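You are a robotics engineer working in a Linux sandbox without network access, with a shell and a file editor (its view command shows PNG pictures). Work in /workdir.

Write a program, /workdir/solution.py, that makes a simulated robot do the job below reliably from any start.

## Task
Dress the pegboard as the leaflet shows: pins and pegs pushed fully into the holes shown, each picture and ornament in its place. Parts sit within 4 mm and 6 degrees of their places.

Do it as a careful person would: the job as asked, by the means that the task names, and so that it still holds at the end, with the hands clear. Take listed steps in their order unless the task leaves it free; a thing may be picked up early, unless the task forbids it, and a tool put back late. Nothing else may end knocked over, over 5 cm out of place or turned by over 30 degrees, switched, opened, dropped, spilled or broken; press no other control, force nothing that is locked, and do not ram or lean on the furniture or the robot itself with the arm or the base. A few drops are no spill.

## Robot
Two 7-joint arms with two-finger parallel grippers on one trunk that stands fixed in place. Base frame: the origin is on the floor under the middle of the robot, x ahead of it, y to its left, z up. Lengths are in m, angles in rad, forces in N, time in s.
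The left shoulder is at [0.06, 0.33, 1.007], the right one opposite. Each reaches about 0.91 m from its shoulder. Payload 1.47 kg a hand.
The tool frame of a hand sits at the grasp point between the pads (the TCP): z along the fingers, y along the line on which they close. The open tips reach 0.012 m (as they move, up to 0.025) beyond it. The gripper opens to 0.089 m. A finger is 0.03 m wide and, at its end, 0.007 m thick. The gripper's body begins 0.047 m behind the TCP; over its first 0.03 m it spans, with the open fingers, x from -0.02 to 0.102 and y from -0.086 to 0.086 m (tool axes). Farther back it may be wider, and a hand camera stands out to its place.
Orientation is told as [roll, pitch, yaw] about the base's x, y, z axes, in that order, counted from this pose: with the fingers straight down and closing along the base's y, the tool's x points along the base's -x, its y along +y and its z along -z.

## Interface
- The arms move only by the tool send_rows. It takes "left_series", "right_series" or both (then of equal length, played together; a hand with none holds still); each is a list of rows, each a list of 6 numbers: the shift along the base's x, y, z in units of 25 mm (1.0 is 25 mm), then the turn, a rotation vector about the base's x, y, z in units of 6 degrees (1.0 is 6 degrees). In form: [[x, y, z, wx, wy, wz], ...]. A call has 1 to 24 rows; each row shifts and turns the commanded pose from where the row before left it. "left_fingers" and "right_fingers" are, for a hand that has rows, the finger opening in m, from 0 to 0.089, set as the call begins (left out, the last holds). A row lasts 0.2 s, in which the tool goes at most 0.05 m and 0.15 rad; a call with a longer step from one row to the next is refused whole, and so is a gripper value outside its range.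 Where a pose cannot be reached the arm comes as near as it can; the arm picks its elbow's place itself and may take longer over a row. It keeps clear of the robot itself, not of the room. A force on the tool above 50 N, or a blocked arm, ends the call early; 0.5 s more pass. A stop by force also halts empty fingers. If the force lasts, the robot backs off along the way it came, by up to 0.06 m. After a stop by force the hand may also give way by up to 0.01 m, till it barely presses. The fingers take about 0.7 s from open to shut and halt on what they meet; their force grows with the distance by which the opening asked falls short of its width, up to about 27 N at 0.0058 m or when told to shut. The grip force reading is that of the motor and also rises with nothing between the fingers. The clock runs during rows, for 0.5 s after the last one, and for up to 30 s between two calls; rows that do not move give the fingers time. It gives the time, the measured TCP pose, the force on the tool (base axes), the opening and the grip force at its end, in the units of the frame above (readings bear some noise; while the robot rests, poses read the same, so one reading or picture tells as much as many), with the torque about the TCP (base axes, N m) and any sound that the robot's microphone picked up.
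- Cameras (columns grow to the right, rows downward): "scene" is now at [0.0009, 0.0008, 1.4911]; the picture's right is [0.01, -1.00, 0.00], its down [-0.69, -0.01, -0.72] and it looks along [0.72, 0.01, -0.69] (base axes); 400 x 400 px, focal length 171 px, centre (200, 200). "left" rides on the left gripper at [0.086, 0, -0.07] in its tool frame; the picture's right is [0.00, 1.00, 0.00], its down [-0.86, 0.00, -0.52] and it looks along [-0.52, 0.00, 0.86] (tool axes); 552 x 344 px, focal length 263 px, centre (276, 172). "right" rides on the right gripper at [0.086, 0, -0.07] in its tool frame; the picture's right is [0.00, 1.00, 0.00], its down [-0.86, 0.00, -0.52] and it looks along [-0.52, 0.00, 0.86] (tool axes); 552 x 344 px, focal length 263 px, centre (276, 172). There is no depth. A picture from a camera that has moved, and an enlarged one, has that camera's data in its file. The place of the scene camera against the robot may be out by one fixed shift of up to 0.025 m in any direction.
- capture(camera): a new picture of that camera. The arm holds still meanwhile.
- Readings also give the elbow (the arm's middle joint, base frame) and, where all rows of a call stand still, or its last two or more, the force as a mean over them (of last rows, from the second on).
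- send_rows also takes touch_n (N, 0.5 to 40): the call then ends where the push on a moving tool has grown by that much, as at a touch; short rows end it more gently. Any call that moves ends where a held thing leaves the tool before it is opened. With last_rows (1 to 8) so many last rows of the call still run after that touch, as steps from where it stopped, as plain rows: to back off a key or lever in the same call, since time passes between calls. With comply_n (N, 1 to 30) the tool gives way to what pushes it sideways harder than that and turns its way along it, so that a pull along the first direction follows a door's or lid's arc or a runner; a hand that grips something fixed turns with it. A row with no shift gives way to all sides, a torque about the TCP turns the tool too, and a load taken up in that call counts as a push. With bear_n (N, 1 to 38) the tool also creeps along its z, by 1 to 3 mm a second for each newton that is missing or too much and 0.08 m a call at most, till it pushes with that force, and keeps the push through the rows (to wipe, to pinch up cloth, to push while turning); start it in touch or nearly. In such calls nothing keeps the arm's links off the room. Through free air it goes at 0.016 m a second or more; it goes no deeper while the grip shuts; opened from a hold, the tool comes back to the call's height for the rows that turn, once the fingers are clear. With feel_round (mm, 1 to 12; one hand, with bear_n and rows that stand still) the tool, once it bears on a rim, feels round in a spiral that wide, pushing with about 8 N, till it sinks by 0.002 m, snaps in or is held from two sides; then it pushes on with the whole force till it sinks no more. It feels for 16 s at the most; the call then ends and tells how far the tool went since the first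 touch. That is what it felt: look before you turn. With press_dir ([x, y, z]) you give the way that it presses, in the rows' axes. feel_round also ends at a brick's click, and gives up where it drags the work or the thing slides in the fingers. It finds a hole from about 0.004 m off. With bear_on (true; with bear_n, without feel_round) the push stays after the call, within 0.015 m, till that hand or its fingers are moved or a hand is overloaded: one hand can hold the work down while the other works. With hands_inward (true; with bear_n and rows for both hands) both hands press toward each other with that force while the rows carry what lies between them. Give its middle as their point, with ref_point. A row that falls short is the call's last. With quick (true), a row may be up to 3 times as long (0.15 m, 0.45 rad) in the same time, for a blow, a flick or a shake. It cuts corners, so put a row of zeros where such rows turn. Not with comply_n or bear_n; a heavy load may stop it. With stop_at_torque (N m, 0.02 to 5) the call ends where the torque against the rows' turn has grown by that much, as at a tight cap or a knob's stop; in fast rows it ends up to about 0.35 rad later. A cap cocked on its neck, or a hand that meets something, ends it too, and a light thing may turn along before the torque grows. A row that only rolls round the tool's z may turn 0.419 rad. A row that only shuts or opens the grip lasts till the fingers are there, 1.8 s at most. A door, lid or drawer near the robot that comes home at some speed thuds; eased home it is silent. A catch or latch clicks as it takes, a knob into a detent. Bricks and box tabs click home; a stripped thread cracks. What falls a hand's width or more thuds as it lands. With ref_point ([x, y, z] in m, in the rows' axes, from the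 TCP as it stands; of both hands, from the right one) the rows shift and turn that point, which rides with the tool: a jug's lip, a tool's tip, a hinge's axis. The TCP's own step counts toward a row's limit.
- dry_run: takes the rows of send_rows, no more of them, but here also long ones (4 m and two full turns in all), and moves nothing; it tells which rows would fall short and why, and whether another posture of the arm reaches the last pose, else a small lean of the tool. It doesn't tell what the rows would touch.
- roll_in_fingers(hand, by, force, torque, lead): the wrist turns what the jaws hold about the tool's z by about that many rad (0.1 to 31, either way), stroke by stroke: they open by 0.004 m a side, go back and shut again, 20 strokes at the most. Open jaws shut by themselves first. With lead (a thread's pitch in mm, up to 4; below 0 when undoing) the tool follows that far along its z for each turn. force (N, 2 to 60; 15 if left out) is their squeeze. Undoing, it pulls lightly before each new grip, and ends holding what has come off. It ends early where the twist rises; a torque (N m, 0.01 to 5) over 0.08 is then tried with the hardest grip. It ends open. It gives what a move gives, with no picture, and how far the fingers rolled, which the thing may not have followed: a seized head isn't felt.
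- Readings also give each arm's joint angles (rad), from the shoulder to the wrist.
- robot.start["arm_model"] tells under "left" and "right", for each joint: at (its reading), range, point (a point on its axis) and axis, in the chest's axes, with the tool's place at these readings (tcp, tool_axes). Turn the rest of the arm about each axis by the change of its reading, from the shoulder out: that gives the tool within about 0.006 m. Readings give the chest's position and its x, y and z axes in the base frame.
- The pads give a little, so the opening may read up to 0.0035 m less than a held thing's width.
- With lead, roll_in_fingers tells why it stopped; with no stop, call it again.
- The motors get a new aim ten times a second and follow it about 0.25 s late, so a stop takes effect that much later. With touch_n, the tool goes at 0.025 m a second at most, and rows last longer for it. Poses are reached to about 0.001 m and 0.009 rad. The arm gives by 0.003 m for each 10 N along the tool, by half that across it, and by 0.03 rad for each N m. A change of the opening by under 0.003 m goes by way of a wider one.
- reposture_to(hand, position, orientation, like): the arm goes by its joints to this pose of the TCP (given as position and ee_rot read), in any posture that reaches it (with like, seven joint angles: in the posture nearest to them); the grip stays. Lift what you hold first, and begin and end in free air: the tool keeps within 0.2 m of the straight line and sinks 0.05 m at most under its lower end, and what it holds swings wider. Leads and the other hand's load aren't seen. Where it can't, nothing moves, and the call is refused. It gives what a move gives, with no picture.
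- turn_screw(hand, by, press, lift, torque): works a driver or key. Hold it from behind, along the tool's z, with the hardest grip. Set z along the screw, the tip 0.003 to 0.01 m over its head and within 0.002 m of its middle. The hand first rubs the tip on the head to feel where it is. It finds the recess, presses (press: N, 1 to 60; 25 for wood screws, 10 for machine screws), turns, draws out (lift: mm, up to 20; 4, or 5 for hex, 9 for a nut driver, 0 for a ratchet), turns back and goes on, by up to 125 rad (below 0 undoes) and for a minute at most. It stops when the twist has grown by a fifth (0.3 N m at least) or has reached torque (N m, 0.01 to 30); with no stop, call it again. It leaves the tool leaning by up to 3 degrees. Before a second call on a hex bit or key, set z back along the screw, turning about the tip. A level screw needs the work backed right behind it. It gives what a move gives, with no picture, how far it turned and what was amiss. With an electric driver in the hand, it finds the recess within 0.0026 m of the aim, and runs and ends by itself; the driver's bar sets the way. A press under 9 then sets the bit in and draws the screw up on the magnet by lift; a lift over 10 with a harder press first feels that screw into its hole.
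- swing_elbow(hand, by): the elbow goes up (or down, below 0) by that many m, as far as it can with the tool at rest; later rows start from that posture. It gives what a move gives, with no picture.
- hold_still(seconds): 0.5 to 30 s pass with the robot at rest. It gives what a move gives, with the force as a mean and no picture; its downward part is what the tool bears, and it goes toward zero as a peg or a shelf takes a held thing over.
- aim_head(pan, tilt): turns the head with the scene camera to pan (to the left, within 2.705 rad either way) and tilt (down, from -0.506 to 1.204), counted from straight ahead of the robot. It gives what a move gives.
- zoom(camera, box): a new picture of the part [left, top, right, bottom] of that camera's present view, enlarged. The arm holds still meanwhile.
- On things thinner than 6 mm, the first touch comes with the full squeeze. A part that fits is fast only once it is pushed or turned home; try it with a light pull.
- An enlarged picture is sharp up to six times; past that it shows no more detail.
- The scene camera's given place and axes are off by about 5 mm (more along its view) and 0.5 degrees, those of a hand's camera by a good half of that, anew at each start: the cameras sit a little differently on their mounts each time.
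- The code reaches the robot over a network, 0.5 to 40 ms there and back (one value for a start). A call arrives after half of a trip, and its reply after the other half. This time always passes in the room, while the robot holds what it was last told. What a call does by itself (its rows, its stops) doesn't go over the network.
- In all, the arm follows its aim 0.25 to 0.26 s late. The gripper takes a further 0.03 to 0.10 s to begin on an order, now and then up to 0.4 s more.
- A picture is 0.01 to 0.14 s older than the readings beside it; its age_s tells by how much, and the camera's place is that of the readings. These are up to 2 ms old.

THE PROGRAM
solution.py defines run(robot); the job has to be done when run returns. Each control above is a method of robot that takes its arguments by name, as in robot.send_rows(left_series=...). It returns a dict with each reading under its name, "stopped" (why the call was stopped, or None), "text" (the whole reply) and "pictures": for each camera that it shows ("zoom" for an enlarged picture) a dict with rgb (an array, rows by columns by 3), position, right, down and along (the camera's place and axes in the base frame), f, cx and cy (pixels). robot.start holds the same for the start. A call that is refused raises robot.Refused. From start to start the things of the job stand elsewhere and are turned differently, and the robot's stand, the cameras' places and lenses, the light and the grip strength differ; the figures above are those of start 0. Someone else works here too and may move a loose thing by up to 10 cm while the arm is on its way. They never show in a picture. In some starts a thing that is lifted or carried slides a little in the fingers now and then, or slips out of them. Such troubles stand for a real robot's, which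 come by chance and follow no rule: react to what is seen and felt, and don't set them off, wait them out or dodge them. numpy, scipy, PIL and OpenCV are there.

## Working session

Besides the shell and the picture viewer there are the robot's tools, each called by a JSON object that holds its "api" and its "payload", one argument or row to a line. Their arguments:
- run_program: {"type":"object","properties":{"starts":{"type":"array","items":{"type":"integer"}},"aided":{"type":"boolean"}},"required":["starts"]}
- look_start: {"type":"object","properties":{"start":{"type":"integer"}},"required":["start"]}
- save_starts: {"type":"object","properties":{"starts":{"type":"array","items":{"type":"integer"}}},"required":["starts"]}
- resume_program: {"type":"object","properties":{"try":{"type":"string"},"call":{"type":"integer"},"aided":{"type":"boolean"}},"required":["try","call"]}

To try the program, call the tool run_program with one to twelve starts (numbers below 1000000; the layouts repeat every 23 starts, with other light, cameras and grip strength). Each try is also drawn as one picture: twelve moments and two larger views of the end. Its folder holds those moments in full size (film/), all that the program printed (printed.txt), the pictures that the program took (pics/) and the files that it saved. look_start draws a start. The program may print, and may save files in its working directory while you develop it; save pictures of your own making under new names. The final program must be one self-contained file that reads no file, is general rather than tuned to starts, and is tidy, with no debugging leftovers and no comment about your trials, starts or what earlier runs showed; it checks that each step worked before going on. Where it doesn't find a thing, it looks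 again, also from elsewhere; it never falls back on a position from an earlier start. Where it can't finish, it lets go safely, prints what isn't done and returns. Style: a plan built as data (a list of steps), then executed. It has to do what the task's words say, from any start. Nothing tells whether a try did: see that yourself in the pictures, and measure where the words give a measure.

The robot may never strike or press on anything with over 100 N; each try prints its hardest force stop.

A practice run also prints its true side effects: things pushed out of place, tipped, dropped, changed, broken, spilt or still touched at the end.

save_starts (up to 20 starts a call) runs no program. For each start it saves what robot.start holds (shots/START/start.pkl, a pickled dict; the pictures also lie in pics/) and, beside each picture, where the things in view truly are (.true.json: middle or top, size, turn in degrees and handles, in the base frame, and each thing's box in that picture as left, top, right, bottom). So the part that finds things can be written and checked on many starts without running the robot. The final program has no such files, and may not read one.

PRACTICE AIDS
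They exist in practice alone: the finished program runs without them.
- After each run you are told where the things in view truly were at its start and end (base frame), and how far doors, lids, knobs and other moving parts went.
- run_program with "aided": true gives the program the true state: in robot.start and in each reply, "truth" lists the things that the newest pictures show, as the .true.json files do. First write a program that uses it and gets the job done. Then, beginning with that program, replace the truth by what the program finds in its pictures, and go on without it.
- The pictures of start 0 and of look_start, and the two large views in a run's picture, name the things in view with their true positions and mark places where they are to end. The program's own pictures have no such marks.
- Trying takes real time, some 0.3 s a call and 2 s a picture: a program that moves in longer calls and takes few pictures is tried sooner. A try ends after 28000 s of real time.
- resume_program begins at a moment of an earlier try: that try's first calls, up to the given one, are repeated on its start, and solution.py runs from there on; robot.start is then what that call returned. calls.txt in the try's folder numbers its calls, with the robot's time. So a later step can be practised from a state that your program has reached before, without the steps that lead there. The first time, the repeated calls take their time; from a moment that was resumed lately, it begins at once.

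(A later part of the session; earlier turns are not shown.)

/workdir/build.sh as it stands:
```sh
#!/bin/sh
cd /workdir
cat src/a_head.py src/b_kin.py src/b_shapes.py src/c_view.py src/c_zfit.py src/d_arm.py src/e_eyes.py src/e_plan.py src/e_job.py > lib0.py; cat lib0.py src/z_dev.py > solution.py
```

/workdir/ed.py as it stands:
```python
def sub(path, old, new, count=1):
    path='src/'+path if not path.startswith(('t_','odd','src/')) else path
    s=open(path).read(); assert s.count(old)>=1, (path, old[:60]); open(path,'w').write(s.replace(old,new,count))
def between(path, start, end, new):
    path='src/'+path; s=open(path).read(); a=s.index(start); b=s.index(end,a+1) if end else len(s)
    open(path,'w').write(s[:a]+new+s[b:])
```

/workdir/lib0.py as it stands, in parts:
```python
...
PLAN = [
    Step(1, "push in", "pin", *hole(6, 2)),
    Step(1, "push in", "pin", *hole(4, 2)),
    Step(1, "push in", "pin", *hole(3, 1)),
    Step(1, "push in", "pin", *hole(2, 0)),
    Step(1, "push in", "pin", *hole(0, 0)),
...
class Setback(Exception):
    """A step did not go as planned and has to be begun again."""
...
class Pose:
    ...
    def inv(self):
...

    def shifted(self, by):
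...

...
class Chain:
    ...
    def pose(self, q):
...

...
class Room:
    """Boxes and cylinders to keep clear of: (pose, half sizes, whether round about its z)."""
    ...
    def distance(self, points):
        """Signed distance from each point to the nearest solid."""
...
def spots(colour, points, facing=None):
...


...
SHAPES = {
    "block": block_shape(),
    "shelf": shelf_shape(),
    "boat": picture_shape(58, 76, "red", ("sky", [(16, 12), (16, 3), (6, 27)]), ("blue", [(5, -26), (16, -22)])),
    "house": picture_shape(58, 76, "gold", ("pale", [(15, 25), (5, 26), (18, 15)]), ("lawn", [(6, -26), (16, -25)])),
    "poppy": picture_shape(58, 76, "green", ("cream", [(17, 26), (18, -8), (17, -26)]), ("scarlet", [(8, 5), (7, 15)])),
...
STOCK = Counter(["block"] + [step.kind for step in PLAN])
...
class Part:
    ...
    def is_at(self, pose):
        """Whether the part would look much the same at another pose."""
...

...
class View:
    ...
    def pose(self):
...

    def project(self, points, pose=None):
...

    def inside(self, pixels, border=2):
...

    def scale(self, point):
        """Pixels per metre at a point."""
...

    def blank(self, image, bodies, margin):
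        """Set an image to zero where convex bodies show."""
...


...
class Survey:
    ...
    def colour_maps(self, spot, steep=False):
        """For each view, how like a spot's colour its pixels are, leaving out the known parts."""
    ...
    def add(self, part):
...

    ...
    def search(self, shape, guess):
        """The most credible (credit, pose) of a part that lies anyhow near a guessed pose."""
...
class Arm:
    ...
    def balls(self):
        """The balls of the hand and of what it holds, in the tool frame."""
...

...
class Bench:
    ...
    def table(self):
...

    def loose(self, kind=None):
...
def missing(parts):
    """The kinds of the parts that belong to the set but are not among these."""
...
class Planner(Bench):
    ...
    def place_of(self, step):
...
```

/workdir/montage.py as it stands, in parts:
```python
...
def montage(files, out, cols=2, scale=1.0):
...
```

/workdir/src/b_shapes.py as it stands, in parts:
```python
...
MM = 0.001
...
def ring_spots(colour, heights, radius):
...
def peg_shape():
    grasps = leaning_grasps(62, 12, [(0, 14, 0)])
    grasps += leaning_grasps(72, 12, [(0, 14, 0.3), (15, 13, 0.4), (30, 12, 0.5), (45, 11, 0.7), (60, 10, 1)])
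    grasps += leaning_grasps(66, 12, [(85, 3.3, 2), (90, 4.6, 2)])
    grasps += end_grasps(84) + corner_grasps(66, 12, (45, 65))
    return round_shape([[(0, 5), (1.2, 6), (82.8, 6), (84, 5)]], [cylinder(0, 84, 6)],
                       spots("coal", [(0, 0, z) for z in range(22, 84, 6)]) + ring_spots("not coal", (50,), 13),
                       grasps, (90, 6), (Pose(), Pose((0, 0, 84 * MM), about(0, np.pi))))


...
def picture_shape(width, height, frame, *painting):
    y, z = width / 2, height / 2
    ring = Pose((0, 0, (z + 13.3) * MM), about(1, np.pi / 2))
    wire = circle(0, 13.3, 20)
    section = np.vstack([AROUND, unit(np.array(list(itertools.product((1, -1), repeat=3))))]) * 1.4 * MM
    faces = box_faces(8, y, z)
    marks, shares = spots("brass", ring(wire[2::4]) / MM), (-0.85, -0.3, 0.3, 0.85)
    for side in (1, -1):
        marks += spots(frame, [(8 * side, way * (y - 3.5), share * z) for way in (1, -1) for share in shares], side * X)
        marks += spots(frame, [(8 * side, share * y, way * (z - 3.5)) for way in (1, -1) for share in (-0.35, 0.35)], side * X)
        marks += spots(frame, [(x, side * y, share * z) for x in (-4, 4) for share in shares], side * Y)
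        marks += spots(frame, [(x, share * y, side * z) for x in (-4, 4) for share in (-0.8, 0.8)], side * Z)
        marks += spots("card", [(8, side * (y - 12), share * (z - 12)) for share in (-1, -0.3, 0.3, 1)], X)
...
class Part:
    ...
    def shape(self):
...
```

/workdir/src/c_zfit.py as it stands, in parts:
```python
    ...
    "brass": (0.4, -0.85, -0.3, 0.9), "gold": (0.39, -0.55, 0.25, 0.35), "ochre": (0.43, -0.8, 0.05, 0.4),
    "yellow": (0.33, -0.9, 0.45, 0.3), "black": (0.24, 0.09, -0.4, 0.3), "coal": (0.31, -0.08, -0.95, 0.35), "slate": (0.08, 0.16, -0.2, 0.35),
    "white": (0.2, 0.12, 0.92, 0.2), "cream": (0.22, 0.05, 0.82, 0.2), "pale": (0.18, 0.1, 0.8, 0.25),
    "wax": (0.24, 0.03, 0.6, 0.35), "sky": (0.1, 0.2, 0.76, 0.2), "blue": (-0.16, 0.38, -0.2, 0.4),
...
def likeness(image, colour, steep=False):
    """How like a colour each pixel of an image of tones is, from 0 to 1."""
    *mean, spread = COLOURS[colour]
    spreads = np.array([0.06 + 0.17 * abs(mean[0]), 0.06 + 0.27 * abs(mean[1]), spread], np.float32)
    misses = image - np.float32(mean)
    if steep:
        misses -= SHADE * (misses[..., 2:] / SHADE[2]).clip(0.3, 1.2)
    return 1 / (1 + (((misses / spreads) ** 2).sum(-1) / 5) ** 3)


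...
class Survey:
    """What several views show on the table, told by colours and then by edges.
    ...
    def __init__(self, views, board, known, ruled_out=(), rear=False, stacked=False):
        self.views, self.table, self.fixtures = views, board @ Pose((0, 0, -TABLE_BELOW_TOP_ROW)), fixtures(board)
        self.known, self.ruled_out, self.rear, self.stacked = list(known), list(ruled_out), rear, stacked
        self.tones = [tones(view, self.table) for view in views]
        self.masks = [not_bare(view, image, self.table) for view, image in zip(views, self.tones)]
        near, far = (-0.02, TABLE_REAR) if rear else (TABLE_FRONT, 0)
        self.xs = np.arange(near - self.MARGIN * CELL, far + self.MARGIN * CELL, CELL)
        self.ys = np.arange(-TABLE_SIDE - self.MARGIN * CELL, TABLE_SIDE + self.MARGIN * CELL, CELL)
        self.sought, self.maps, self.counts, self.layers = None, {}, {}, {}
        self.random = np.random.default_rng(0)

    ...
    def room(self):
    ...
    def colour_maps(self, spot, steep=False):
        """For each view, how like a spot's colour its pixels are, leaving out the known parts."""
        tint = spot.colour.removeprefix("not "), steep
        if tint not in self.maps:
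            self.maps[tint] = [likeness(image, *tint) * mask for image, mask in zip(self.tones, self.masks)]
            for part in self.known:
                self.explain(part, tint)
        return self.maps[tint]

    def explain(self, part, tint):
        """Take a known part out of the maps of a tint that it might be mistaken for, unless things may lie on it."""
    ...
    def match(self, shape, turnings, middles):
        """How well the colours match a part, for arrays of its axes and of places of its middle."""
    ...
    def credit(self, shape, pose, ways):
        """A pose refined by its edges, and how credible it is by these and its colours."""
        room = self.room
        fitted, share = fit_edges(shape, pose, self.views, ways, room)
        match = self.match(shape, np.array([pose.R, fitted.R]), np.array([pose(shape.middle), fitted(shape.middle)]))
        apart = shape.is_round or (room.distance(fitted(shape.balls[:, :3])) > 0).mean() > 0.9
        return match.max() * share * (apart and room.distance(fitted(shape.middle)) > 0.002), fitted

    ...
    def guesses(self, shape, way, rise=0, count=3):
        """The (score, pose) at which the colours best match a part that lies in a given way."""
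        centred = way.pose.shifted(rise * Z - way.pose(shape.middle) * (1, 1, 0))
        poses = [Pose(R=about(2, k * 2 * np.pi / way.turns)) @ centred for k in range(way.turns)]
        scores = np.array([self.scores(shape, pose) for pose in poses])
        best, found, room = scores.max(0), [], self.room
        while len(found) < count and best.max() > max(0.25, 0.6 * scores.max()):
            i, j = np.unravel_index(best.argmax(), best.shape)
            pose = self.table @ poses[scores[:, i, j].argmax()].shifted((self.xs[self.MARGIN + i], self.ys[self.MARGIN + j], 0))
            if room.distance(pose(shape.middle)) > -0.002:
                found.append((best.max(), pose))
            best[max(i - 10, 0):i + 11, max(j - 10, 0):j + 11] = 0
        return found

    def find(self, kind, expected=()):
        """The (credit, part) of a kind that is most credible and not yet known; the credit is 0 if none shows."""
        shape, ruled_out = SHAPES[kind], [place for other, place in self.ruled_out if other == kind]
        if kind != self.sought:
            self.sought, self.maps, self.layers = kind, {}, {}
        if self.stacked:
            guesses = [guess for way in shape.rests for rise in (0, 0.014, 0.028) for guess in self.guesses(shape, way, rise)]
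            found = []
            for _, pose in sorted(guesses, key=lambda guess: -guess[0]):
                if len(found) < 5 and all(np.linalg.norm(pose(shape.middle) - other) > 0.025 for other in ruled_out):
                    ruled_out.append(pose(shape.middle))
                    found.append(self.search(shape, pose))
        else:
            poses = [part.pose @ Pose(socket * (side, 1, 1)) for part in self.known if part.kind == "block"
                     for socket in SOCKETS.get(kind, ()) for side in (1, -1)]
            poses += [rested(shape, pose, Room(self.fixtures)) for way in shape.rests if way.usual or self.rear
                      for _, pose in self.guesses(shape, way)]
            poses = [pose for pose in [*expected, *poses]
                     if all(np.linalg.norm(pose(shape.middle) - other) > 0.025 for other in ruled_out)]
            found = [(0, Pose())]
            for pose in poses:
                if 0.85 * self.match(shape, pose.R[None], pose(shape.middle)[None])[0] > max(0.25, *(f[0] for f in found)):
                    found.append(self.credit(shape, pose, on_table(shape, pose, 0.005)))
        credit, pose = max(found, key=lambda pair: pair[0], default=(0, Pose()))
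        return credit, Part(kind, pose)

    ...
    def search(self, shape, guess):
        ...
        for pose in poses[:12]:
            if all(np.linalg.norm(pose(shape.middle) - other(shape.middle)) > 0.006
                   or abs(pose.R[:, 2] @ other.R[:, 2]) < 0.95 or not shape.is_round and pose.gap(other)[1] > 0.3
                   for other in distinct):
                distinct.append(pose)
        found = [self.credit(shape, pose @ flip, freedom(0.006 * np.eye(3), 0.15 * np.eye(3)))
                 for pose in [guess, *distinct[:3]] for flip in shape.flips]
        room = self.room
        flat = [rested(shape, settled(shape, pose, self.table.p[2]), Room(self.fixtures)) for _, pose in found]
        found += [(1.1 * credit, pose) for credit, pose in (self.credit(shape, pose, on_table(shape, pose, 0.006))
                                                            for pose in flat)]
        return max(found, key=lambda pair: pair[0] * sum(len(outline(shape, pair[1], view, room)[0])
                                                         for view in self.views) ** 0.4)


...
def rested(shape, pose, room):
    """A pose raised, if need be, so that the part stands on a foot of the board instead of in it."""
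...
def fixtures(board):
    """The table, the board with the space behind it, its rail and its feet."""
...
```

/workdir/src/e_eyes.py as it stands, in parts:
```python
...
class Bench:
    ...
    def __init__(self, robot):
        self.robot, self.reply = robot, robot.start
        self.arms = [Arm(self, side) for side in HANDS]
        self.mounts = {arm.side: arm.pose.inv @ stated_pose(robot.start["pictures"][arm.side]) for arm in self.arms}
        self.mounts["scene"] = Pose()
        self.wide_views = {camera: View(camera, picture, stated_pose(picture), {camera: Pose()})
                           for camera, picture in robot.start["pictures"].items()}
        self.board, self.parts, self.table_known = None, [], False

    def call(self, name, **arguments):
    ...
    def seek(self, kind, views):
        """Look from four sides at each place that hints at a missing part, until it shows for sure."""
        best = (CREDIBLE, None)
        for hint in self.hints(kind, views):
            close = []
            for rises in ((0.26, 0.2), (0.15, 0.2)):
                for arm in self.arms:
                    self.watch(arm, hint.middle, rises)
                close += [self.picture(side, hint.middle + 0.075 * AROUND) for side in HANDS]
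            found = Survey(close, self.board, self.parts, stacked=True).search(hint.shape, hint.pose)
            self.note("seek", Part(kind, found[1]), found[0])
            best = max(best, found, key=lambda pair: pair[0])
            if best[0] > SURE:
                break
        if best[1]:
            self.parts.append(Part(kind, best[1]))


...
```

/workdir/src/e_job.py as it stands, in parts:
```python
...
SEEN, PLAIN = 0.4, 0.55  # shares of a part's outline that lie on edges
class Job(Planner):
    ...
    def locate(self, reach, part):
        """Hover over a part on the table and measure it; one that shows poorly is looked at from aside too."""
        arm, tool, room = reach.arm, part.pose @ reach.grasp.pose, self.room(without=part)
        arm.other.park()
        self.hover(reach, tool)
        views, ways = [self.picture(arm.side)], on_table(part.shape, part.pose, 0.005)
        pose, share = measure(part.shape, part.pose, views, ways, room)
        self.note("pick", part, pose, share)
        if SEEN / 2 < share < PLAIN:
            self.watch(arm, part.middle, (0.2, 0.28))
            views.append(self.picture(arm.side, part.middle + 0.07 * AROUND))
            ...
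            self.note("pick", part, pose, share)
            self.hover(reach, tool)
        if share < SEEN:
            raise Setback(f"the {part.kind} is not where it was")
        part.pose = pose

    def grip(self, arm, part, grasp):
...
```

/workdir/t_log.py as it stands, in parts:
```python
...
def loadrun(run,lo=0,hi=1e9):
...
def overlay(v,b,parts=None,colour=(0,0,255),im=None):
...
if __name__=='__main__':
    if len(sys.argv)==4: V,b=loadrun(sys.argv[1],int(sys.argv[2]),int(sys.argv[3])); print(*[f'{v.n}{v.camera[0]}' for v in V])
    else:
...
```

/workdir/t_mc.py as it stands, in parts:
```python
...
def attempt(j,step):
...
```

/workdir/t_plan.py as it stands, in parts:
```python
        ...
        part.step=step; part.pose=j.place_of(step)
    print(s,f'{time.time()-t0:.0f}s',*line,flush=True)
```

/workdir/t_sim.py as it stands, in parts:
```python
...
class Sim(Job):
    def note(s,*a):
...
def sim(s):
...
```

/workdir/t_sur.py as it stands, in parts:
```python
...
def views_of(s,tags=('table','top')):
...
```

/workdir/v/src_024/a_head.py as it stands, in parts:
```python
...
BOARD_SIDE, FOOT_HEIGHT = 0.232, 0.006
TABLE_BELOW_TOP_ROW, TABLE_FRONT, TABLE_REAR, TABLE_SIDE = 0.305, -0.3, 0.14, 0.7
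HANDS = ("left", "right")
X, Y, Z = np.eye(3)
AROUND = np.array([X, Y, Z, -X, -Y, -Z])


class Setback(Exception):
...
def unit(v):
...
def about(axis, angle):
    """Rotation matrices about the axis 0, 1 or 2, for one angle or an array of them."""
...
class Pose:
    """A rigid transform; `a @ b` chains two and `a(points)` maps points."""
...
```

```bash
cd /workdir && cp -r src v/src_025 && python - <<'E'
from ed import *
sub('a_head.py','= 0.305, -0.3, 0.14, 0.7','= 0.305, -0.3, 0.14, 0.66')
sub('c_zfit.py','''"black": (0.24, 0.09, -0.4, 0.3), "coal": (0.31, -0.08, -0.95, 0.35), "slate": (0.08, 0.16, -0.2, 0.35),
''','''"black": (0.24, 0.09, -0.4, 0.3), "coal": (0.27, 0.02, -0.7, 0.5),
    "slate": (0.08, 0.16, -0.2, 0.35),
''')
sub('c_zfit.py','''    spreads = np.array([0.06 + 0.17 * abs(mean[0]), 0.06 + 0.27 * abs(mean[1]), spread], np.float32)
''','''    spreads = np.float32([0.06 + 0.17 * abs(mean[0]), 0.06 + max(0.27 * abs(mean[1]), -0.08 * mean[2]), spread])
''')
sub('b_shapes.py','''(Pose(), Pose((0, 0, 84 * MM), about(0, np.pi))))''','''(Pose(), Pose((0, 0, 84 * MM), about(0, np.pi))), True)''')
sub('c_zfit.py','''room.distance(fitted(shape.middle)) > 0.002), fitted''','''room.distance(fitted(shape.middle)) > -0.002), fitted''')
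sub('c_zfit.py','''        near, far = (-0.02, TABLE_REAR) if rear else (TABLE_FRONT, 0)''','''        near, far = (-0.02, TABLE_REAR) if rear else (TABLE_FRONT + 0.012, 0)''')
E
./build.sh; cat > t_q.py <<'E'
from t_log import *
import time
np.set_printoptions(precision=3,suppress=True)
for run,a,b_ in (('025_start26',722,761),('025_start30',844,877)):
    V,b=loadrun(run,a,b_+30); vs=[v for v in V if a<=v.n<=b_]; known=next(v for v in V if v.n>b_).parts
    print(run,[f'{v.n}{v.camera[0]}' for v in vs],missing(known))
    for name,views,kw in (('plain',vs[:8],{}),('all',vs,{}),('rear',vs,dict(rear=True)),('stacked',vs,dict(stacked=True))):
        t0=time.time(); S=Survey(views,b,known,**kw); out=[]
        for _ in range(3):
            c,p=S.find('peg'); S.ruled_out.append(('peg',p.middle)); out.append(f'{c:.2f} {p.middle}')
        print(name,*out,f'{time.time()-t0:.0f}s')
E
OMP_NUM_THREADS=1 python t_q.py
```

```text
025_start26 ['722s', '723s', '724s', '725s', '729l', '732l', '737r', '740r', '746l', '750l', '755r', '761r'] ['peg']
plain 0.46 [ 0.696 -0.127  0.746] 0.20 [0.782 0.304 0.752] 0.15 [ 0.678 -0.069  0.788] 4s
all 0.17 [0.78  0.303 0.752] 0.16 [0.734 0.305 0.752] 0.10 [0.514 0.148 0.782] 4s
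rear 0.24 [ 0.912 -0.455  0.746] 0.24 [ 0.916 -0.419  0.746] 0.24 [0.849 0.486 0.746] 3s
stacked 0.38 [ 0.604 -0.518  0.815] 0.27 [ 0.644 -0.515  0.819] 0.33 [ 0.532 -0.144  0.776] 66s
025_start30 ['844s', '845s', '846s', '847s', '851l', '854l', '859r', '862r', '867l', '872r', '877r'] ['peg']
plain 0.22 [ 0.702 -0.045  0.782] 0.20 [0.759 0.104 0.752] 0.20 [ 0.703 -0.081  0.782] 3s
all 0.21 [0.759 0.104 0.752] 0.14 [ 0.701 -0.048  0.782] 0.14 [0.779 0.133 0.752] 3s
rear 0.22 [0.868 0.455 0.746] 0.19 [ 0.926 -0.733  0.782] 0.18 [0.785 0.104 0.752] 3s
stacked 0.25 [0.752 0.104 0.752] 0.26 [0.712 0.104 0.752] 0.26 [0.712 0.104 0.752] 71s
```

```bash
cd /workdir && cat > t_q.py <<'E'
from t_log import *
np.set_printoptions(precision=3,suppress=True)
ims=[]
for run,a,b_,P in (('025_start26',722,761,(0.689,-0.117,0.746)),('025_start30',844,877,(0.741,-0.05,0.746))):
    V,b=loadrun(run,a,b_+30); vs=[v for v in V if a<=v.n<=b_]; known=next(v for v in V if v.n>b_).parts
    S=Survey(vs,b,known); maps=S.colour_maps(SHAPES['peg'].spots[0])
    for v,m in zip(vs,maps):
        q=v.project(np.array(P))
        if not v.inside(q,5): continue
        r=int(0.09*v.scale(np.array(P))); M=np.float32([[110/r,0,110-q[0]*110/r],[0,110/r,110-q[1]*110/r]])
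        a1=cv2.warpAffine(np.ascontiguousarray(v.rgb[:,:,::-1]),M,(220,220)); cv2.putText(a1,f'{v.n}{v.camera[0]}',(3,15),0,0.5,(255,255,0))
        a2=cv2.cvtColor((cv2.warpAffine(m.astype(np.float32),M,(220,220))*255).astype(np.uint8),cv2.COLOR_GRAY2BGR)
        ims.append(np.vstack([a1,a2]))
montage(ims,'v/a.png',6,1)
E
OMP_NUM_THREADS=1 python t_q.py
```

```text
(no output)
```

View /workdir/v/a.png

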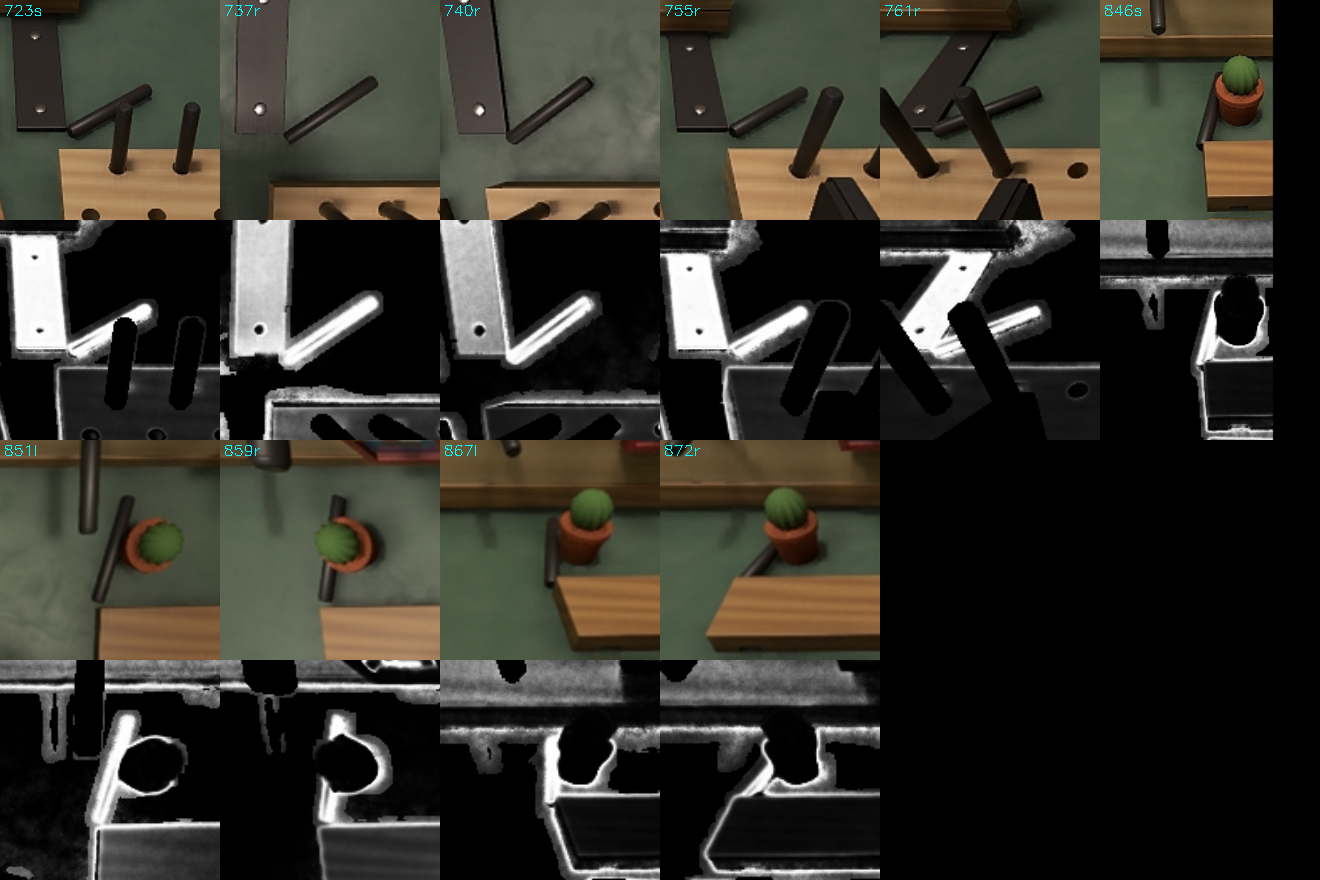

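```bash
cd /workdir && python - <<'E'
from ed import *
sub('b_shapes.py','''spots("coal", [(0, 0, z) for z in range(22, 84, 6)]) + ring_spots("not coal", (50,), 13),''',
'''spots("coal", [(0, 0, z) for z in range(22, 84, 6)]) + ring_spots("not coal", (50,), 13)
                       + spots("not coal", [(0, 0, 90)]),''')
sub('c_zfit.py','''            for part in self.known:
                self.explain(part, tint)
        return''','''            for part in self.known:
                self.explain(part, tint)
            for view, image in zip(self.views, self.maps[tint]) if "coal" in tint else ():
                view.blank(image, [pose(half * CORNERS) for pose, half, _ in self.fixtures[-2:]], 3)
        return''')
sub('a_head.py','''AROUND = np.array([X, Y, Z, -X, -Y, -Z])
''','''AROUND = np.array([X, Y, Z, -X, -Y, -Z])
CORNERS = np.array(list(itertools.product((1, -1), repeat=3)))
''')
sub('b_shapes.py','unit(np.array(list(itertools.product((1, -1), repeat=3))))','unit(CORNERS)')
E
./build.sh; cat > t_q.py <<'E'
from t_log import *
import time
np.set_printoptions(precision=3,suppress=True)
for run,a,b_ in (('025_start26',722,761),('025_start30',844,877)):
    V,b=loadrun(run,a,b_+30); vs=[v for v in V if a<=v.n<=b_]; known=next(v for v in V if v.n>b_).parts
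    print(run,[f'{v.n}{v.camera[0]}' for v in vs],missing(known))
    for name,views,kw in (('plain',vs[:8],{}),('all',vs,{}),('rear',vs,dict(rear=True)),('stacked',vs,dict(stacked=True))):
        t0=time.time(); S=Survey(views,b,known,**kw); out=[]
        for _ in range(2):
            c,p=S.find('peg'); S.ruled_out.append(('peg',p.middle)); out.append(f'{c:.2f} {p.middle}')
        print(name,*out,f'{time.time()-t0:.0f}s')
E
OMP_NUM_THREADS=1 python t_q.py
```

```text
025_start26 ['722s', '723s', '724s', '725s', '729l', '732l', '737r', '740r', '746l', '750l', '755r', '761r'] ['peg']
plain 0.67 [ 0.689 -0.116  0.746] 0.37 [ 0.674 -0.095  0.746] 2s
all 0.53 [ 0.689 -0.117  0.746] 0.29 [ 0.674 -0.095  0.746] 3s
rear 0.25 [0.855 0.471 0.746] 0.24 [ 0.912 -0.458  0.746] 3s
stacked 0.63 [ 0.689 -0.117  0.745] 0.62 [ 0.689 -0.117  0.745] 43s
025_start30 ['844s', '845s', '846s', '847s', '851l', '854l', '859r', '862r', '867l', '872r', '877r'] ['peg']
plain 0.57 [ 0.741 -0.052  0.746] 0.21 [ 0.702 -0.045  0.782] 1s
all 0.55 [ 0.741 -0.052  0.746] 0.17 [ 0.806 -0.637  0.782] 2s
rear 0.23 [0.857 0.489 0.746] 0.21 [0.878 0.424 0.746] 2s
stacked 0.56 [ 0.741 -0.052  0.746] 0.62 [ 0.741 -0.052  0.746] 45s
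```

```bash
cd /workdir && ls runs | head -60 | tr '\n' ' '; sed -n 1,40p t_truth.py | cut -c1-200; (OMP_NUM_THREADS=1 python t_sur.py 0 1 2 3 4 5 > v/s1.txt 2>&1 & OMP_NUM_THREADS=1 python t_sur.py 6 7 8 9 10 11 > v/s2.txt 2>&1; wait); cat v/s1.txt v/s2.txt
```

```text
002_start1 003_start0 004_start1 004_start10 004_start11 004_start2 004_start3 004_start4 004_start5 004_start6 004_start7 004_start8 004_start9 005_start2 006_start2 007_start2 008_start2 009_start2 010_start2 010_start9 011_start9 012_start0 012_start1 012_start10 012_start11 012_start2 012_start3 012_start4 012_start5 012_start6 012_start7 012_start8 012_start9 013_start6 014_start6 015_start0 016_start10 016_start3 016_start5 017_start10 018_start0 018_start1 018_start10 018_start8 019_start0 019_start1 019_start10 019_start8 020_start0 020_start1 022_start24 022_start27 022_start33 024_start0 024_start11 024_start2 024_start25 024_start9 025_start26 025_start28 from t_cal import *
KIND={'shelf peg':'peg','oak shelf':'shelf','picture pin':'pin','fern':'fern','house':'house','pear':'pear','boat':'boat','poppy':'poppy','vase':'vase','candle':'candle','cactus':'cactus','urn':'jar',
def true_parts(T):
    out=[]
    for t in T:
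        k=next((v for n,v in KIND.items() if n in t['name']),None)
        if not k: continue
        c=np.array(t['centre']); yaw=np.radians(t['yaw']); sh=SHAPES[k]
        if k in('shelf','block'): P=Pose(c,about(2,yaw+np.pi/2))
        elif not sh.is_round: R=about(2,yaw+np.pi/2)@about(1,np.pi/2); P=Pose(c-0.014*R[:,2],R)
        elif t['tilt']<10: P=Pose((c[0],c[1],t['foot_top_z'][0]))
        else: R=about(2,yaw)@about(0,np.radians(t['tilt'])); P=Pose(c-0.0265*R[:,2],R)
        out.append(Part(k,P))
    return out
0 20s block 0.80 shelf 0.81  0.73 boat 0.50 house 0.54 poppy 0.44 fern 0.56 pear 0.56 vase 0.58 candle 0.72 cactus 0.64 jar 0.75 peg 0.57  0.54  0.52  0.45 pin 0.58  0.57  0.56  0.51  0.44 [EXTRA jar 0.09] [EXTRA peg 0.18] [EXTRA pin 0.12]
1 22s block 0.76 shelf 0.78  0.76 boat 0.53 house 0.56 poppy 0.45 fern 0.57 pear 0.50 vase 0.51 candle 0.60 cactus 0.70 jar 0.61 peg 0.58  0.55  0.55  0.48 pin 0.58  0.57  0.52  0.51  0.43 [EXTRA fern 0.10] [EXTRA pear 0.11] [EXTRA candle 0.18] [EXTRA jar 0.08] [EXTRA peg 0.24]
2 20s block 0.80 shelf 0.86  0.71 boat 0.53 house 0.57 poppy 0.41 fern 0.59 pear 0.54 vase 0.53 candle 0.68 cactus 0.66 jar 0.67 peg 0.59  0.53  0.52  0.40 pin 0.57  0.44  0.44  0.34/2.4L  0.31/2.0L [EXTRA jar 0.10] [EXTRA peg 0.21]
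3 20s block 0.76 shelf 0.79  0.77 boat 0.48 house 0.54 poppy 0.42 fern 0.52 pear 0.52 vase 0.57 candle 0.60 cactus 0.58 jar 0.58 peg 0.62  0.61  0.59  0.55 pin 0.65  0.62  0.56  0.56  0.56 [EXTRA fern 0.06] [EXTRA candle 0.07] [EXTRA jar 0.10] [EXTRA peg 0.34]
4 20s block 0.80 shelf 0.84  0.74 boat 0.57 house 0.57 poppy 0.45 fern 0.57 pear 0.57 vase 0.55 candle 0.66 cactus 0.57 jar 0.71 peg 0.57  0.54  0.54  0.53 pin 0.61  0.59  0.59  0.58  0.43 [EXTRA jar 0.11] [EXTRA peg 0.25] [EXTRA pin 0.16]
5 22s block 0.77 shelf 0.80  0.73 boat 0.50 house 0.57 poppy 0.45 fern 0.53 pear 0.52 vase 0.60 candle 0.68 cactus 0.57 jar 0.70 peg 0.59  0.52  0.50  0.47 pin 0.60  0.58  0.56  0.52  0.42 [EXTRA candle 0.06] [EXTRA jar 0.10] [EXTRA peg 0.12] [EXTRA pin 0.13]
6 19s block 0.79 shelf 0.80  0.71 boat 0.52 house 0.53 poppy 0.40 fern 0.56 pear 0.50 vase 0.56 candle 0.68 MISSING cactus 0.00 jar 0.68 peg 0.64  0.61  0.59  0.59 pin 0.59  0.58  0.58  0.55  0.50 [EXTRA fern 0.05] [EXTRA jar 0.09] [EXTRA peg 0.30]
7 22s block 0.77 shelf 0.75  0.74 boat 0.49 house 0.55 poppy 0.43 fern 0.53 pear 0.52 vase 0.58 candle 0.61 cactus 0.62 jar 0.68 peg 0.60  0.59  0.59  0.55 pin 0.50  0.50  0.49  0.49  0.42 [EXTRA candle 0.11] [EXTRA jar 0.11] [EXTRA peg 0.20] [EXTRA pin 0.13]
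8 18s block 0.73 shelf 0.80  0.72 boat 0.51 house 0.51 poppy 0.39 fern 0.56 pear 0.50 vase 0.59 candle 0.62 cactus 0.57 jar 0.74 peg 0.59  0.58  0.57  0.52 pin 0.57  0.57  0.56  0.50  0.50 [EXTRA jar 0.08] [EXTRA peg 0.18] [EXTRA pin 0.09]
9 20s block 0.77 shelf 0.78  0.76 boat 0.46 house 0.59 poppy 0.44 fern 0.54 pear 0.53 vase 0.58 candle 0.71 cactus 0.68 jar 0.73 peg 0.64  0.60  0.59  0.53 pin 0.59  0.59  0.61  0.58  0.57 [EXTRA candle 0.05] [EXTRA cactus 0.12] [EXTRA jar 0.13] [EXTRA peg 0.48] [EXTRA pin 0.11]
10 20s block 0.82 shelf 0.83  0.78 boat 0.53 house 0.54 poppy 0.45 fern 0.56 pear 0.52 vase 0.62 candle 0.64 cactus 0.58 jar 0.63/1.5 peg 0.61  0.61  0.58  0.57 pin 0.60  0.59  0.57  0.56  0.50 [EXTRA candle 0.12] [EXTRA jar 0.11] [EXTRA peg 0.21]
11 22s block 0.74 shelf 0.81  0.67 boat 0.45 house 0.53 poppy 0.35 fern 0.50 pear 0.47 vase 0.59 candle 0.49 cactus 0.67 jar 0.71 peg 0.56  0.55  0.55  0.45 pin 0.53  0.55  0.51  0.47  0.32L [EXTRA candle 0.06] [EXTRA jar 0.10] [EXTRA peg 0.24] [EXTRA pin 0.09]
```

```bash
cd /workdir && cat > t_q.py <<'E'
from t_sur import *
from t_log import overlay
np.set_printoptions(precision=3,suppress=True)
ims=[]
for s in map(int,sys.argv[1:]):
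    views,b,TP=views_of(s); S=Survey(views,b,[])
    for kind in SHAPES:
        for n in range(STOCK[kind]):
            cr,p=S.find(kind)
            if cr>0.2: S.add(p)
    cr,p=S.find('peg'); print(s,round(cr,2),S.table.inv(p.middle),p.pose.R[:,2]); P=p.middle; k=0
    for v in views[::-1]:
        q=v.project(P)
        if not v.inside(q,5) or k>=3: continue
        v.n=s; k+=1
        r=int(0.09*v.scale(P)); M=np.float32([[110/r,0,110-q[0]*110/r],[0,110/r,110-q[1]*110/r]])
        ims.append(cv2.warpAffine(overlay(v,b,[p]) if not setattr(v,'parts',S.known) else 0,M,(220,220)))
montage(ims,'v/a.png',6,1)
E
OMP_NUM_THREADS=1 python t_q.py 9 3 6 4
```

```text
9 0.48 [-0.003 -0.052  0.012] [ 0.064 -0.998  0.   ]
3 0.34 [0.002 0.224 0.048] [0. 0. 1.]
6 0.3 [0.001 0.224 0.048] [0. 0. 1.]
4 0.25 [-0.214  0.376  0.006] [-0.999 -0.032  0.   ]
```

View /workdir/v/a.png

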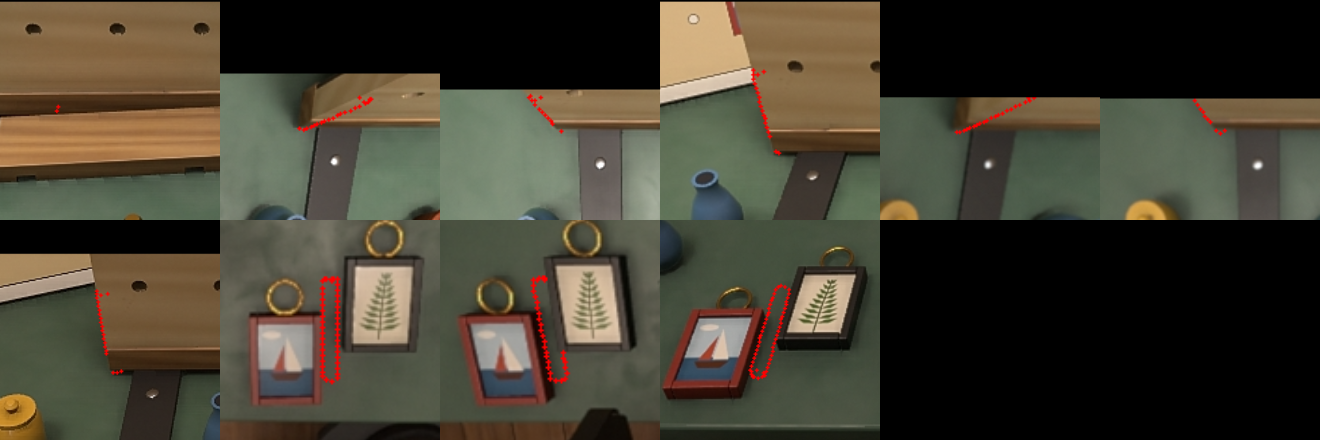

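```bash
cd /workdir && python - <<'E'
from ed import *
sub('c_zfit.py','''        apart = shape.is_round or (room.distance(fitted(shape.balls[:, :3])) > 0).mean() > 0.9
        return match.max() * share * (apart and room.distance(fitted(shape.middle)) > -0.002), fitted''',
'''        middle = fitted(shape.middle)
        apart = room.distance(middle) > -0.002 if shape.is_round else (room.distance(fitted(shape.balls[:, :3])) > 0).mean() > 0.9
        return match.max() * share * (apart and self.bare_room.distance(middle) > 0.003), fitted''')
sub('c_zfit.py','''        self.known, self.ruled_out, self.rear''','''        self.bare_room = Room(self.fixtures)
        self.known, self.ruled_out, self.rear''')
sub('c_zfit.py','rested(shape, pose, Room(self.fixtures))','rested(shape, pose, self.bare_room)')
sub('c_zfit.py','self.table.p[2]), Room(self.fixtures))','self.table.p[2]), self.bare_room)')
sub('c_zfit.py','''            if room.distance(pose(shape.middle)) > -0.002:
''','''            if room.distance(pose(shape.middle)) > -0.002 and self.bare_room.distance(pose(shape.middle) + 0.004 * Z) > 0.002:
''')
E
./build.sh; (OMP_NUM_THREADS=1 python t_sur.py 0 1 2 3 4 5 > v/s1.txt 2>&1 & OMP_NUM_THREADS=1 python t_sur.py 6 7 8 9 10 11 > v/s2.txt 2>&1; wait); cat v/s1.txt v/s2.txt | sed 's/block.*peg \(0\.[3-9][0-9]  \)/\1/'
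```

```text
0 21s 0.57  0.54  0.52  0.45 pin 0.58  0.57  0.56  0.51  0.44 [EXTRA jar 0.09] [EXTRA peg 0.18] [EXTRA pin 0.12]
1 23s 0.58  0.55  0.55  0.48 pin 0.58  0.57  0.52  0.51  0.43 [EXTRA fern 0.10] [EXTRA pear 0.11] [EXTRA candle 0.18] [EXTRA jar 0.08] [EXTRA peg 0.24]
2 22s 0.59  0.53  0.52  0.40 pin 0.57  0.44  0.44  0.34/2.4L  0.31/2.0L [EXTRA jar 0.10] [EXTRA peg 0.08]
3 19s 0.62  0.61  0.59  0.55 pin 0.65  0.62  0.56  0.56  0.56 [EXTRA fern 0.06] [EXTRA candle 0.07] [EXTRA jar 0.10] [EXTRA peg 0.16]
4 21s 0.57  0.54  0.54  0.53 pin 0.61  0.59  0.59  0.58  0.43 [EXTRA jar 0.11] [EXTRA peg 0.25] [EXTRA pin 0.16]
5 21s 0.59  0.52  0.50  0.47 pin 0.60  0.58  0.56  0.52  0.42 [EXTRA candle 0.06] [EXTRA jar 0.10] [EXTRA peg 0.12] [EXTRA pin 0.13]
6 20s 0.64  0.61  0.59  0.59 pin 0.59  0.58  0.58  0.55  0.50 [EXTRA jar 0.09] [EXTRA peg 0.08]
7 23s 0.60  0.59  0.59  0.55 pin 0.50  0.50  0.49  0.49  0.42 [EXTRA candle 0.11] [EXTRA jar 0.11] [EXTRA peg 0.20] [EXTRA pin 0.13]
8 21s 0.59  0.58  0.57  0.52 pin 0.57  0.57  0.56  0.50  0.50 [EXTRA jar 0.08] [EXTRA peg 0.18] [EXTRA pin 0.09]
9 22s 0.64  0.60  0.59  0.53 pin 0.59  0.59  0.61  0.58  0.57 [EXTRA candle 0.05] [EXTRA jar 0.13] [EXTRA peg 0.25] [EXTRA pin 0.11]
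10 22s 0.61  0.61  0.58  0.57 pin 0.60  0.59  0.57  0.56  0.50 [EXTRA candle 0.12] [EXTRA jar 0.11] [EXTRA peg 0.11]
11 21s 0.56  0.55  0.55  0.45 pin 0.53  0.55  0.51  0.47  0.32L [EXTRA candle 0.06] [EXTRA jar 0.10] [EXTRA peg 0.24] [EXTRA pin 0.09]
```

```bash
cd /workdir && python - <<'E'
from ed import *
sub('e_eyes.py','''self.board, self.parts, self.table_known = None, [], False''','''self.board, self.parts, self.table_known = None, [], False
        self.mistakes = []  # parts that were not found where they were thought to be''')
sub('e_eyes.py','''            found = Survey(close, self.board, self.parts, stacked=True).search(hint.shape, hint.pose)
            self.note("seek", Part(kind, found[1]), found[0])
            best = max(best, found, key=lambda pair: pair[0])
''','''            credit, pose = Survey(close, self.board, self.parts, stacked=True).search(hint.shape, hint.pose)
            credit *= 0.7 ** sum(part.kind == kind and part.is_at(pose) for part in self.mistakes)
            self.note("seek", Part(kind, pose), credit)
            best = max(best, (credit, pose), key=lambda pair: pair[0])
''')
sub('e_job.py','''        if share < SEEN:
            raise Setback(f"the {part.kind} is not where it was")''','''        if share < SEEN:
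            self.parts.remove(part)
            self.mistakes.append(part)
            raise Setback(f"the {part.kind} is not where it was")''')
E
./build.sh; cat t_sim.py
```

```text
"""Kinematic dry run of the whole job: no pictures, no contact."""
from t_plan import *
import lib0, collections
class Fake:
    Refused=RuntimeError
    def __init__(s,start): s.start=start
class Sim(Job):
    def note(s,*a):
        if a[0] in('shift','drag','meet'): s.tags.append(a[0].upper()+':'+a[1].kind)
    def setq(s,arm,q):
        P=arm.chain.pose(q); r=s.reply
        r[arm.side+'_joint angles']=q; r[arm.side+'_position']=P.p; r[arm.side+'_ee_rot']=to_angles(P.R)
    def call(s,name,**k):
        s.reply=dict(s.reply,stopped=None); s.calls[name]+=1
        if name=='reposture_to':
            arm=s.arms[HANDS.index(k['hand'])]; s.dist+=abs(np.array(k['like'])-arm.q).max(); s.setq(arm,np.array(k['like']))
        for arm in s.arms:
            if arm.side+'_series' in k:
                P=arm.pose; L=[]
                for r in np.array(k[arm.side+'_series'])*([0.025]*3+[np.radians(6)]*3): P=Pose(P.p+r[:3],turn(r[3:])@P.R); L.append(P)
                t=arm.chain.follow(arm.q,L)
                if t is None: raise Setback('follow failed')
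                s.setq(arm,t[-1]); s.reply[arm.side+'_position']=P.p; s.reply[arm.side+'_ee_rot']=to_angles(P.R)
                if arm.side+'_fingers' in k: s.reply[arm.side+'_grip_width']=k[arm.side+'_fingers'] or s.w
            if arm.load: arm.load.pose=arm.pose@arm.grip
        return s.reply
    def picture(s,*a,**k): return None
    def close_ups(s,*a,**k): return None
    def watch(s,arm,p,*a):
        super().watch(arm,p,*a); c=arm.pose@CAMERA_MOUNT
        if unit(p-c.p)@c.R[:,2]<0.98: s.tags.append('NOWATCH')
    def put_down(s,step,put=None):
        part=s.holder()[0].load; super().put_down(step,put)
        part.pose=part.pose.shifted((s.table.p[2]-part.pose(part.shape.vertices)[:,2].min())*Z)
    def survey(s):
        for a in s.arms: a.park()
    def grip(s,arm,part,grasp): s.w=grasp.width; super().grip(arm,part,grasp)
    def hover(s,reach,tool): s.w=0; super().hover(reach,tool)
    def drag(s,part,reach,shift): super().drag(part,reach,shift); part.pose=part.pose.shifted(shift)
    def push_in(s,arm,step): arm.move(arm.pose.shifted(-s.board.R@s.offset(arm.load,step))); return True
    hang=lay_on=stand=push_in
_r=Arm.route
def route(s,goal,room,over_table):
    t=time.time(); r=_r(s,goal,room,over_table); s.job.rt=max(getattr(s.job,'rt',0),time.time()-t)
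    if r is None: s.job.tags.append(f'noroute{over_table:d}')
    elif len(r)>6: s.job.tags.append(f'via{len(r)}')
    return r
Arm.route=route
lib0.measure=lib0.fit_edges=lambda shape,pose,*a:(pose,1.0)
def sim(s):
    o=offline(s); j=Sim(Fake(o.robot.start)); j.board=o.board; j.parts=o.parts; j.table_known=True; j.tags=[]; j.calls=collections.Counter(); j.dist=0; j.w=0
    for a in j.arms: a.park()
    return j
if __name__=='__main__':
  for s in map(int,sys.argv[1:]):
    j=sim(s); t0=time.time()
    for _, stage in itertools.groupby(PLAN, key=lambda step: step.stage):
        stage=list(stage)
        for attempt in range(2):
            for step in stage:
                if any(p.step is step for p in j.parts): continue
                try: j.do(step,attempt==0)
                except Setback as e:
                    j.tags.append(f'[{step.kind}: {e}]')
                    if hasattr(j,'fail'): pickle.dump(j.fail,open(f'v/fail{s}_{len(j.tags)}.pkl','wb')); del j.fail
                    part=next((a.load for a in j.arms if a.load),None) or next(iter(j.loose(step.kind)),None)
                    if part: part.step=step; part.pose=j.place_of(step)
                    for a in j.arms:
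                        a.load=None; j.setq(a,np.array(j.robot.start[a.side+'_joint angles']))
    j.review()
    print(s,f'{time.time()-t0:.0f}s',dict(j.calls),round(j.dist),round(j.rt,1),*j.tags,flush=True)
```

```bash
cd /workdir && cat > t_rest.py <<'E'
"""Every kind in every rest on an otherwise cleared table: t_rest.py kinds"""
from t_mc import *
for kind in sys.argv[1].split(','):
    sh=SHAPES[kind]
    for w,way in enumerate(sh.rests):
        if way.usual and kind not in('pin','peg'): continue
        for yaw in ([0.2,1.7,3.0] if way.turns>1 else [0]):
            j=sim(5); steps=[st for st in PLAN if st.kind==kind]; step=steps[-1]
            for st in PLAN[:PLAN.index(step)]:
                p=j.loose(st.kind)[0]; p.step=st; p.pose=j.place_of(st)
            part=j.loose(kind)[0]; j.parts=[p for p in j.parts if p.step or p is part]
            part.pose=j.table@Pose((-0.085,step.y*0.4,0),about(2,yaw))@way.pose.shifted(-way.pose(sh.middle)*(1,1,0))
            t0=time.time(); ok=attempt(j,step); print('ok  ' if ok else 'FAIL',kind,w,yaw,f'{time.time()-t0:.0f}s',*j.tags,flush=True)
E
(OMP_NUM_THREADS=1 timeout 560 python t_rest.py pear,fern > v/s1.txt 2>&1 & OMP_NUM_THREADS=1 timeout 560 python t_rest.py poppy,shelf,vase,jar > v/s2.txt 2>&1; wait); cat v/s1.txt v/s2.txt
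```

```text
FAIL pear 1 0.2 210s [no way to take a pear to its place]
ok   pear 1 1.7 3s MEET:pear
ok   pear 1 3.0 3s MEET:pear
ok   pear 2 0.2 0s
ok   pear 2 1.7 8s DRAG:pear
FAIL pear 2 3.0 62s [no way to take a pear to its place]
ok   pear 3 0.2 2s MEET:pear
ok   pear 3 1.7 2s MEET:pear
ok   pear 3 3.0 1s MEET:pear
ok   fern 1 0.2 8s SHIFT:fern MEET:fern
ok   fern 1 1.7 9s SHIFT:fern MEET:fern
ok   fern 1 3.0 9s SHIFT:fern MEET:fern
ok   fern 2 0.2 1s
FAIL fern 2 1.7 94s [no way to take a fern to its place]
ok   fern 2 3.0 11s DRAG:fern MEET:fern
ok   fern 3 0.2 36s SHIFT:fern MEET:fern noroute0 [no clear way for the left arm] MEET:fern
ok   fern 3 1.7 32s SHIFT:fern MEET:fern
ok   fern 3 3.0 35s SHIFT:fern MEET:fern
ok   poppy 1 0.2 3s MEET:poppy
ok   poppy 1 1.7 4s MEET:poppy
ok   poppy 1 3.0 3s MEET:poppy
ok   poppy 2 0.2 0s
ok   poppy 2 1.7 2s MEET:poppy
ok   poppy 2 3.0 2s MEET:poppy
ok   poppy 3 0.2 2s MEET:poppy
ok   poppy 3 1.7 2s MEET:poppy
ok   poppy 3 3.0 8s DRAG:poppy MEET:poppy
ok   shelf 1 0.2 2s MEET:shelf
ok   shelf 1 1.7 2s MEET:shelf
ok   shelf 1 3.0 6s DRAG:shelf MEET:shelf
ok   shelf 2 0.2 0s
ok   shelf 2 1.7 0s
ok   shelf 2 3.0 4s DRAG:shelf
ok   vase 1 0.2 10s SHIFT:vase
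ok   vase 1 1.7 47s DRAG:vase
ok   vase 1 3.0 1s
Traceback (most recent call last):
  File "/workdir/t_rest.py", line 11, in <module>
    part=j.loose(kind)[0]; j.parts=[p for p in j.parts if p.step or p is part]
         ~~~~~~~~~~~~~^^^
IndexError: list index out of range
```

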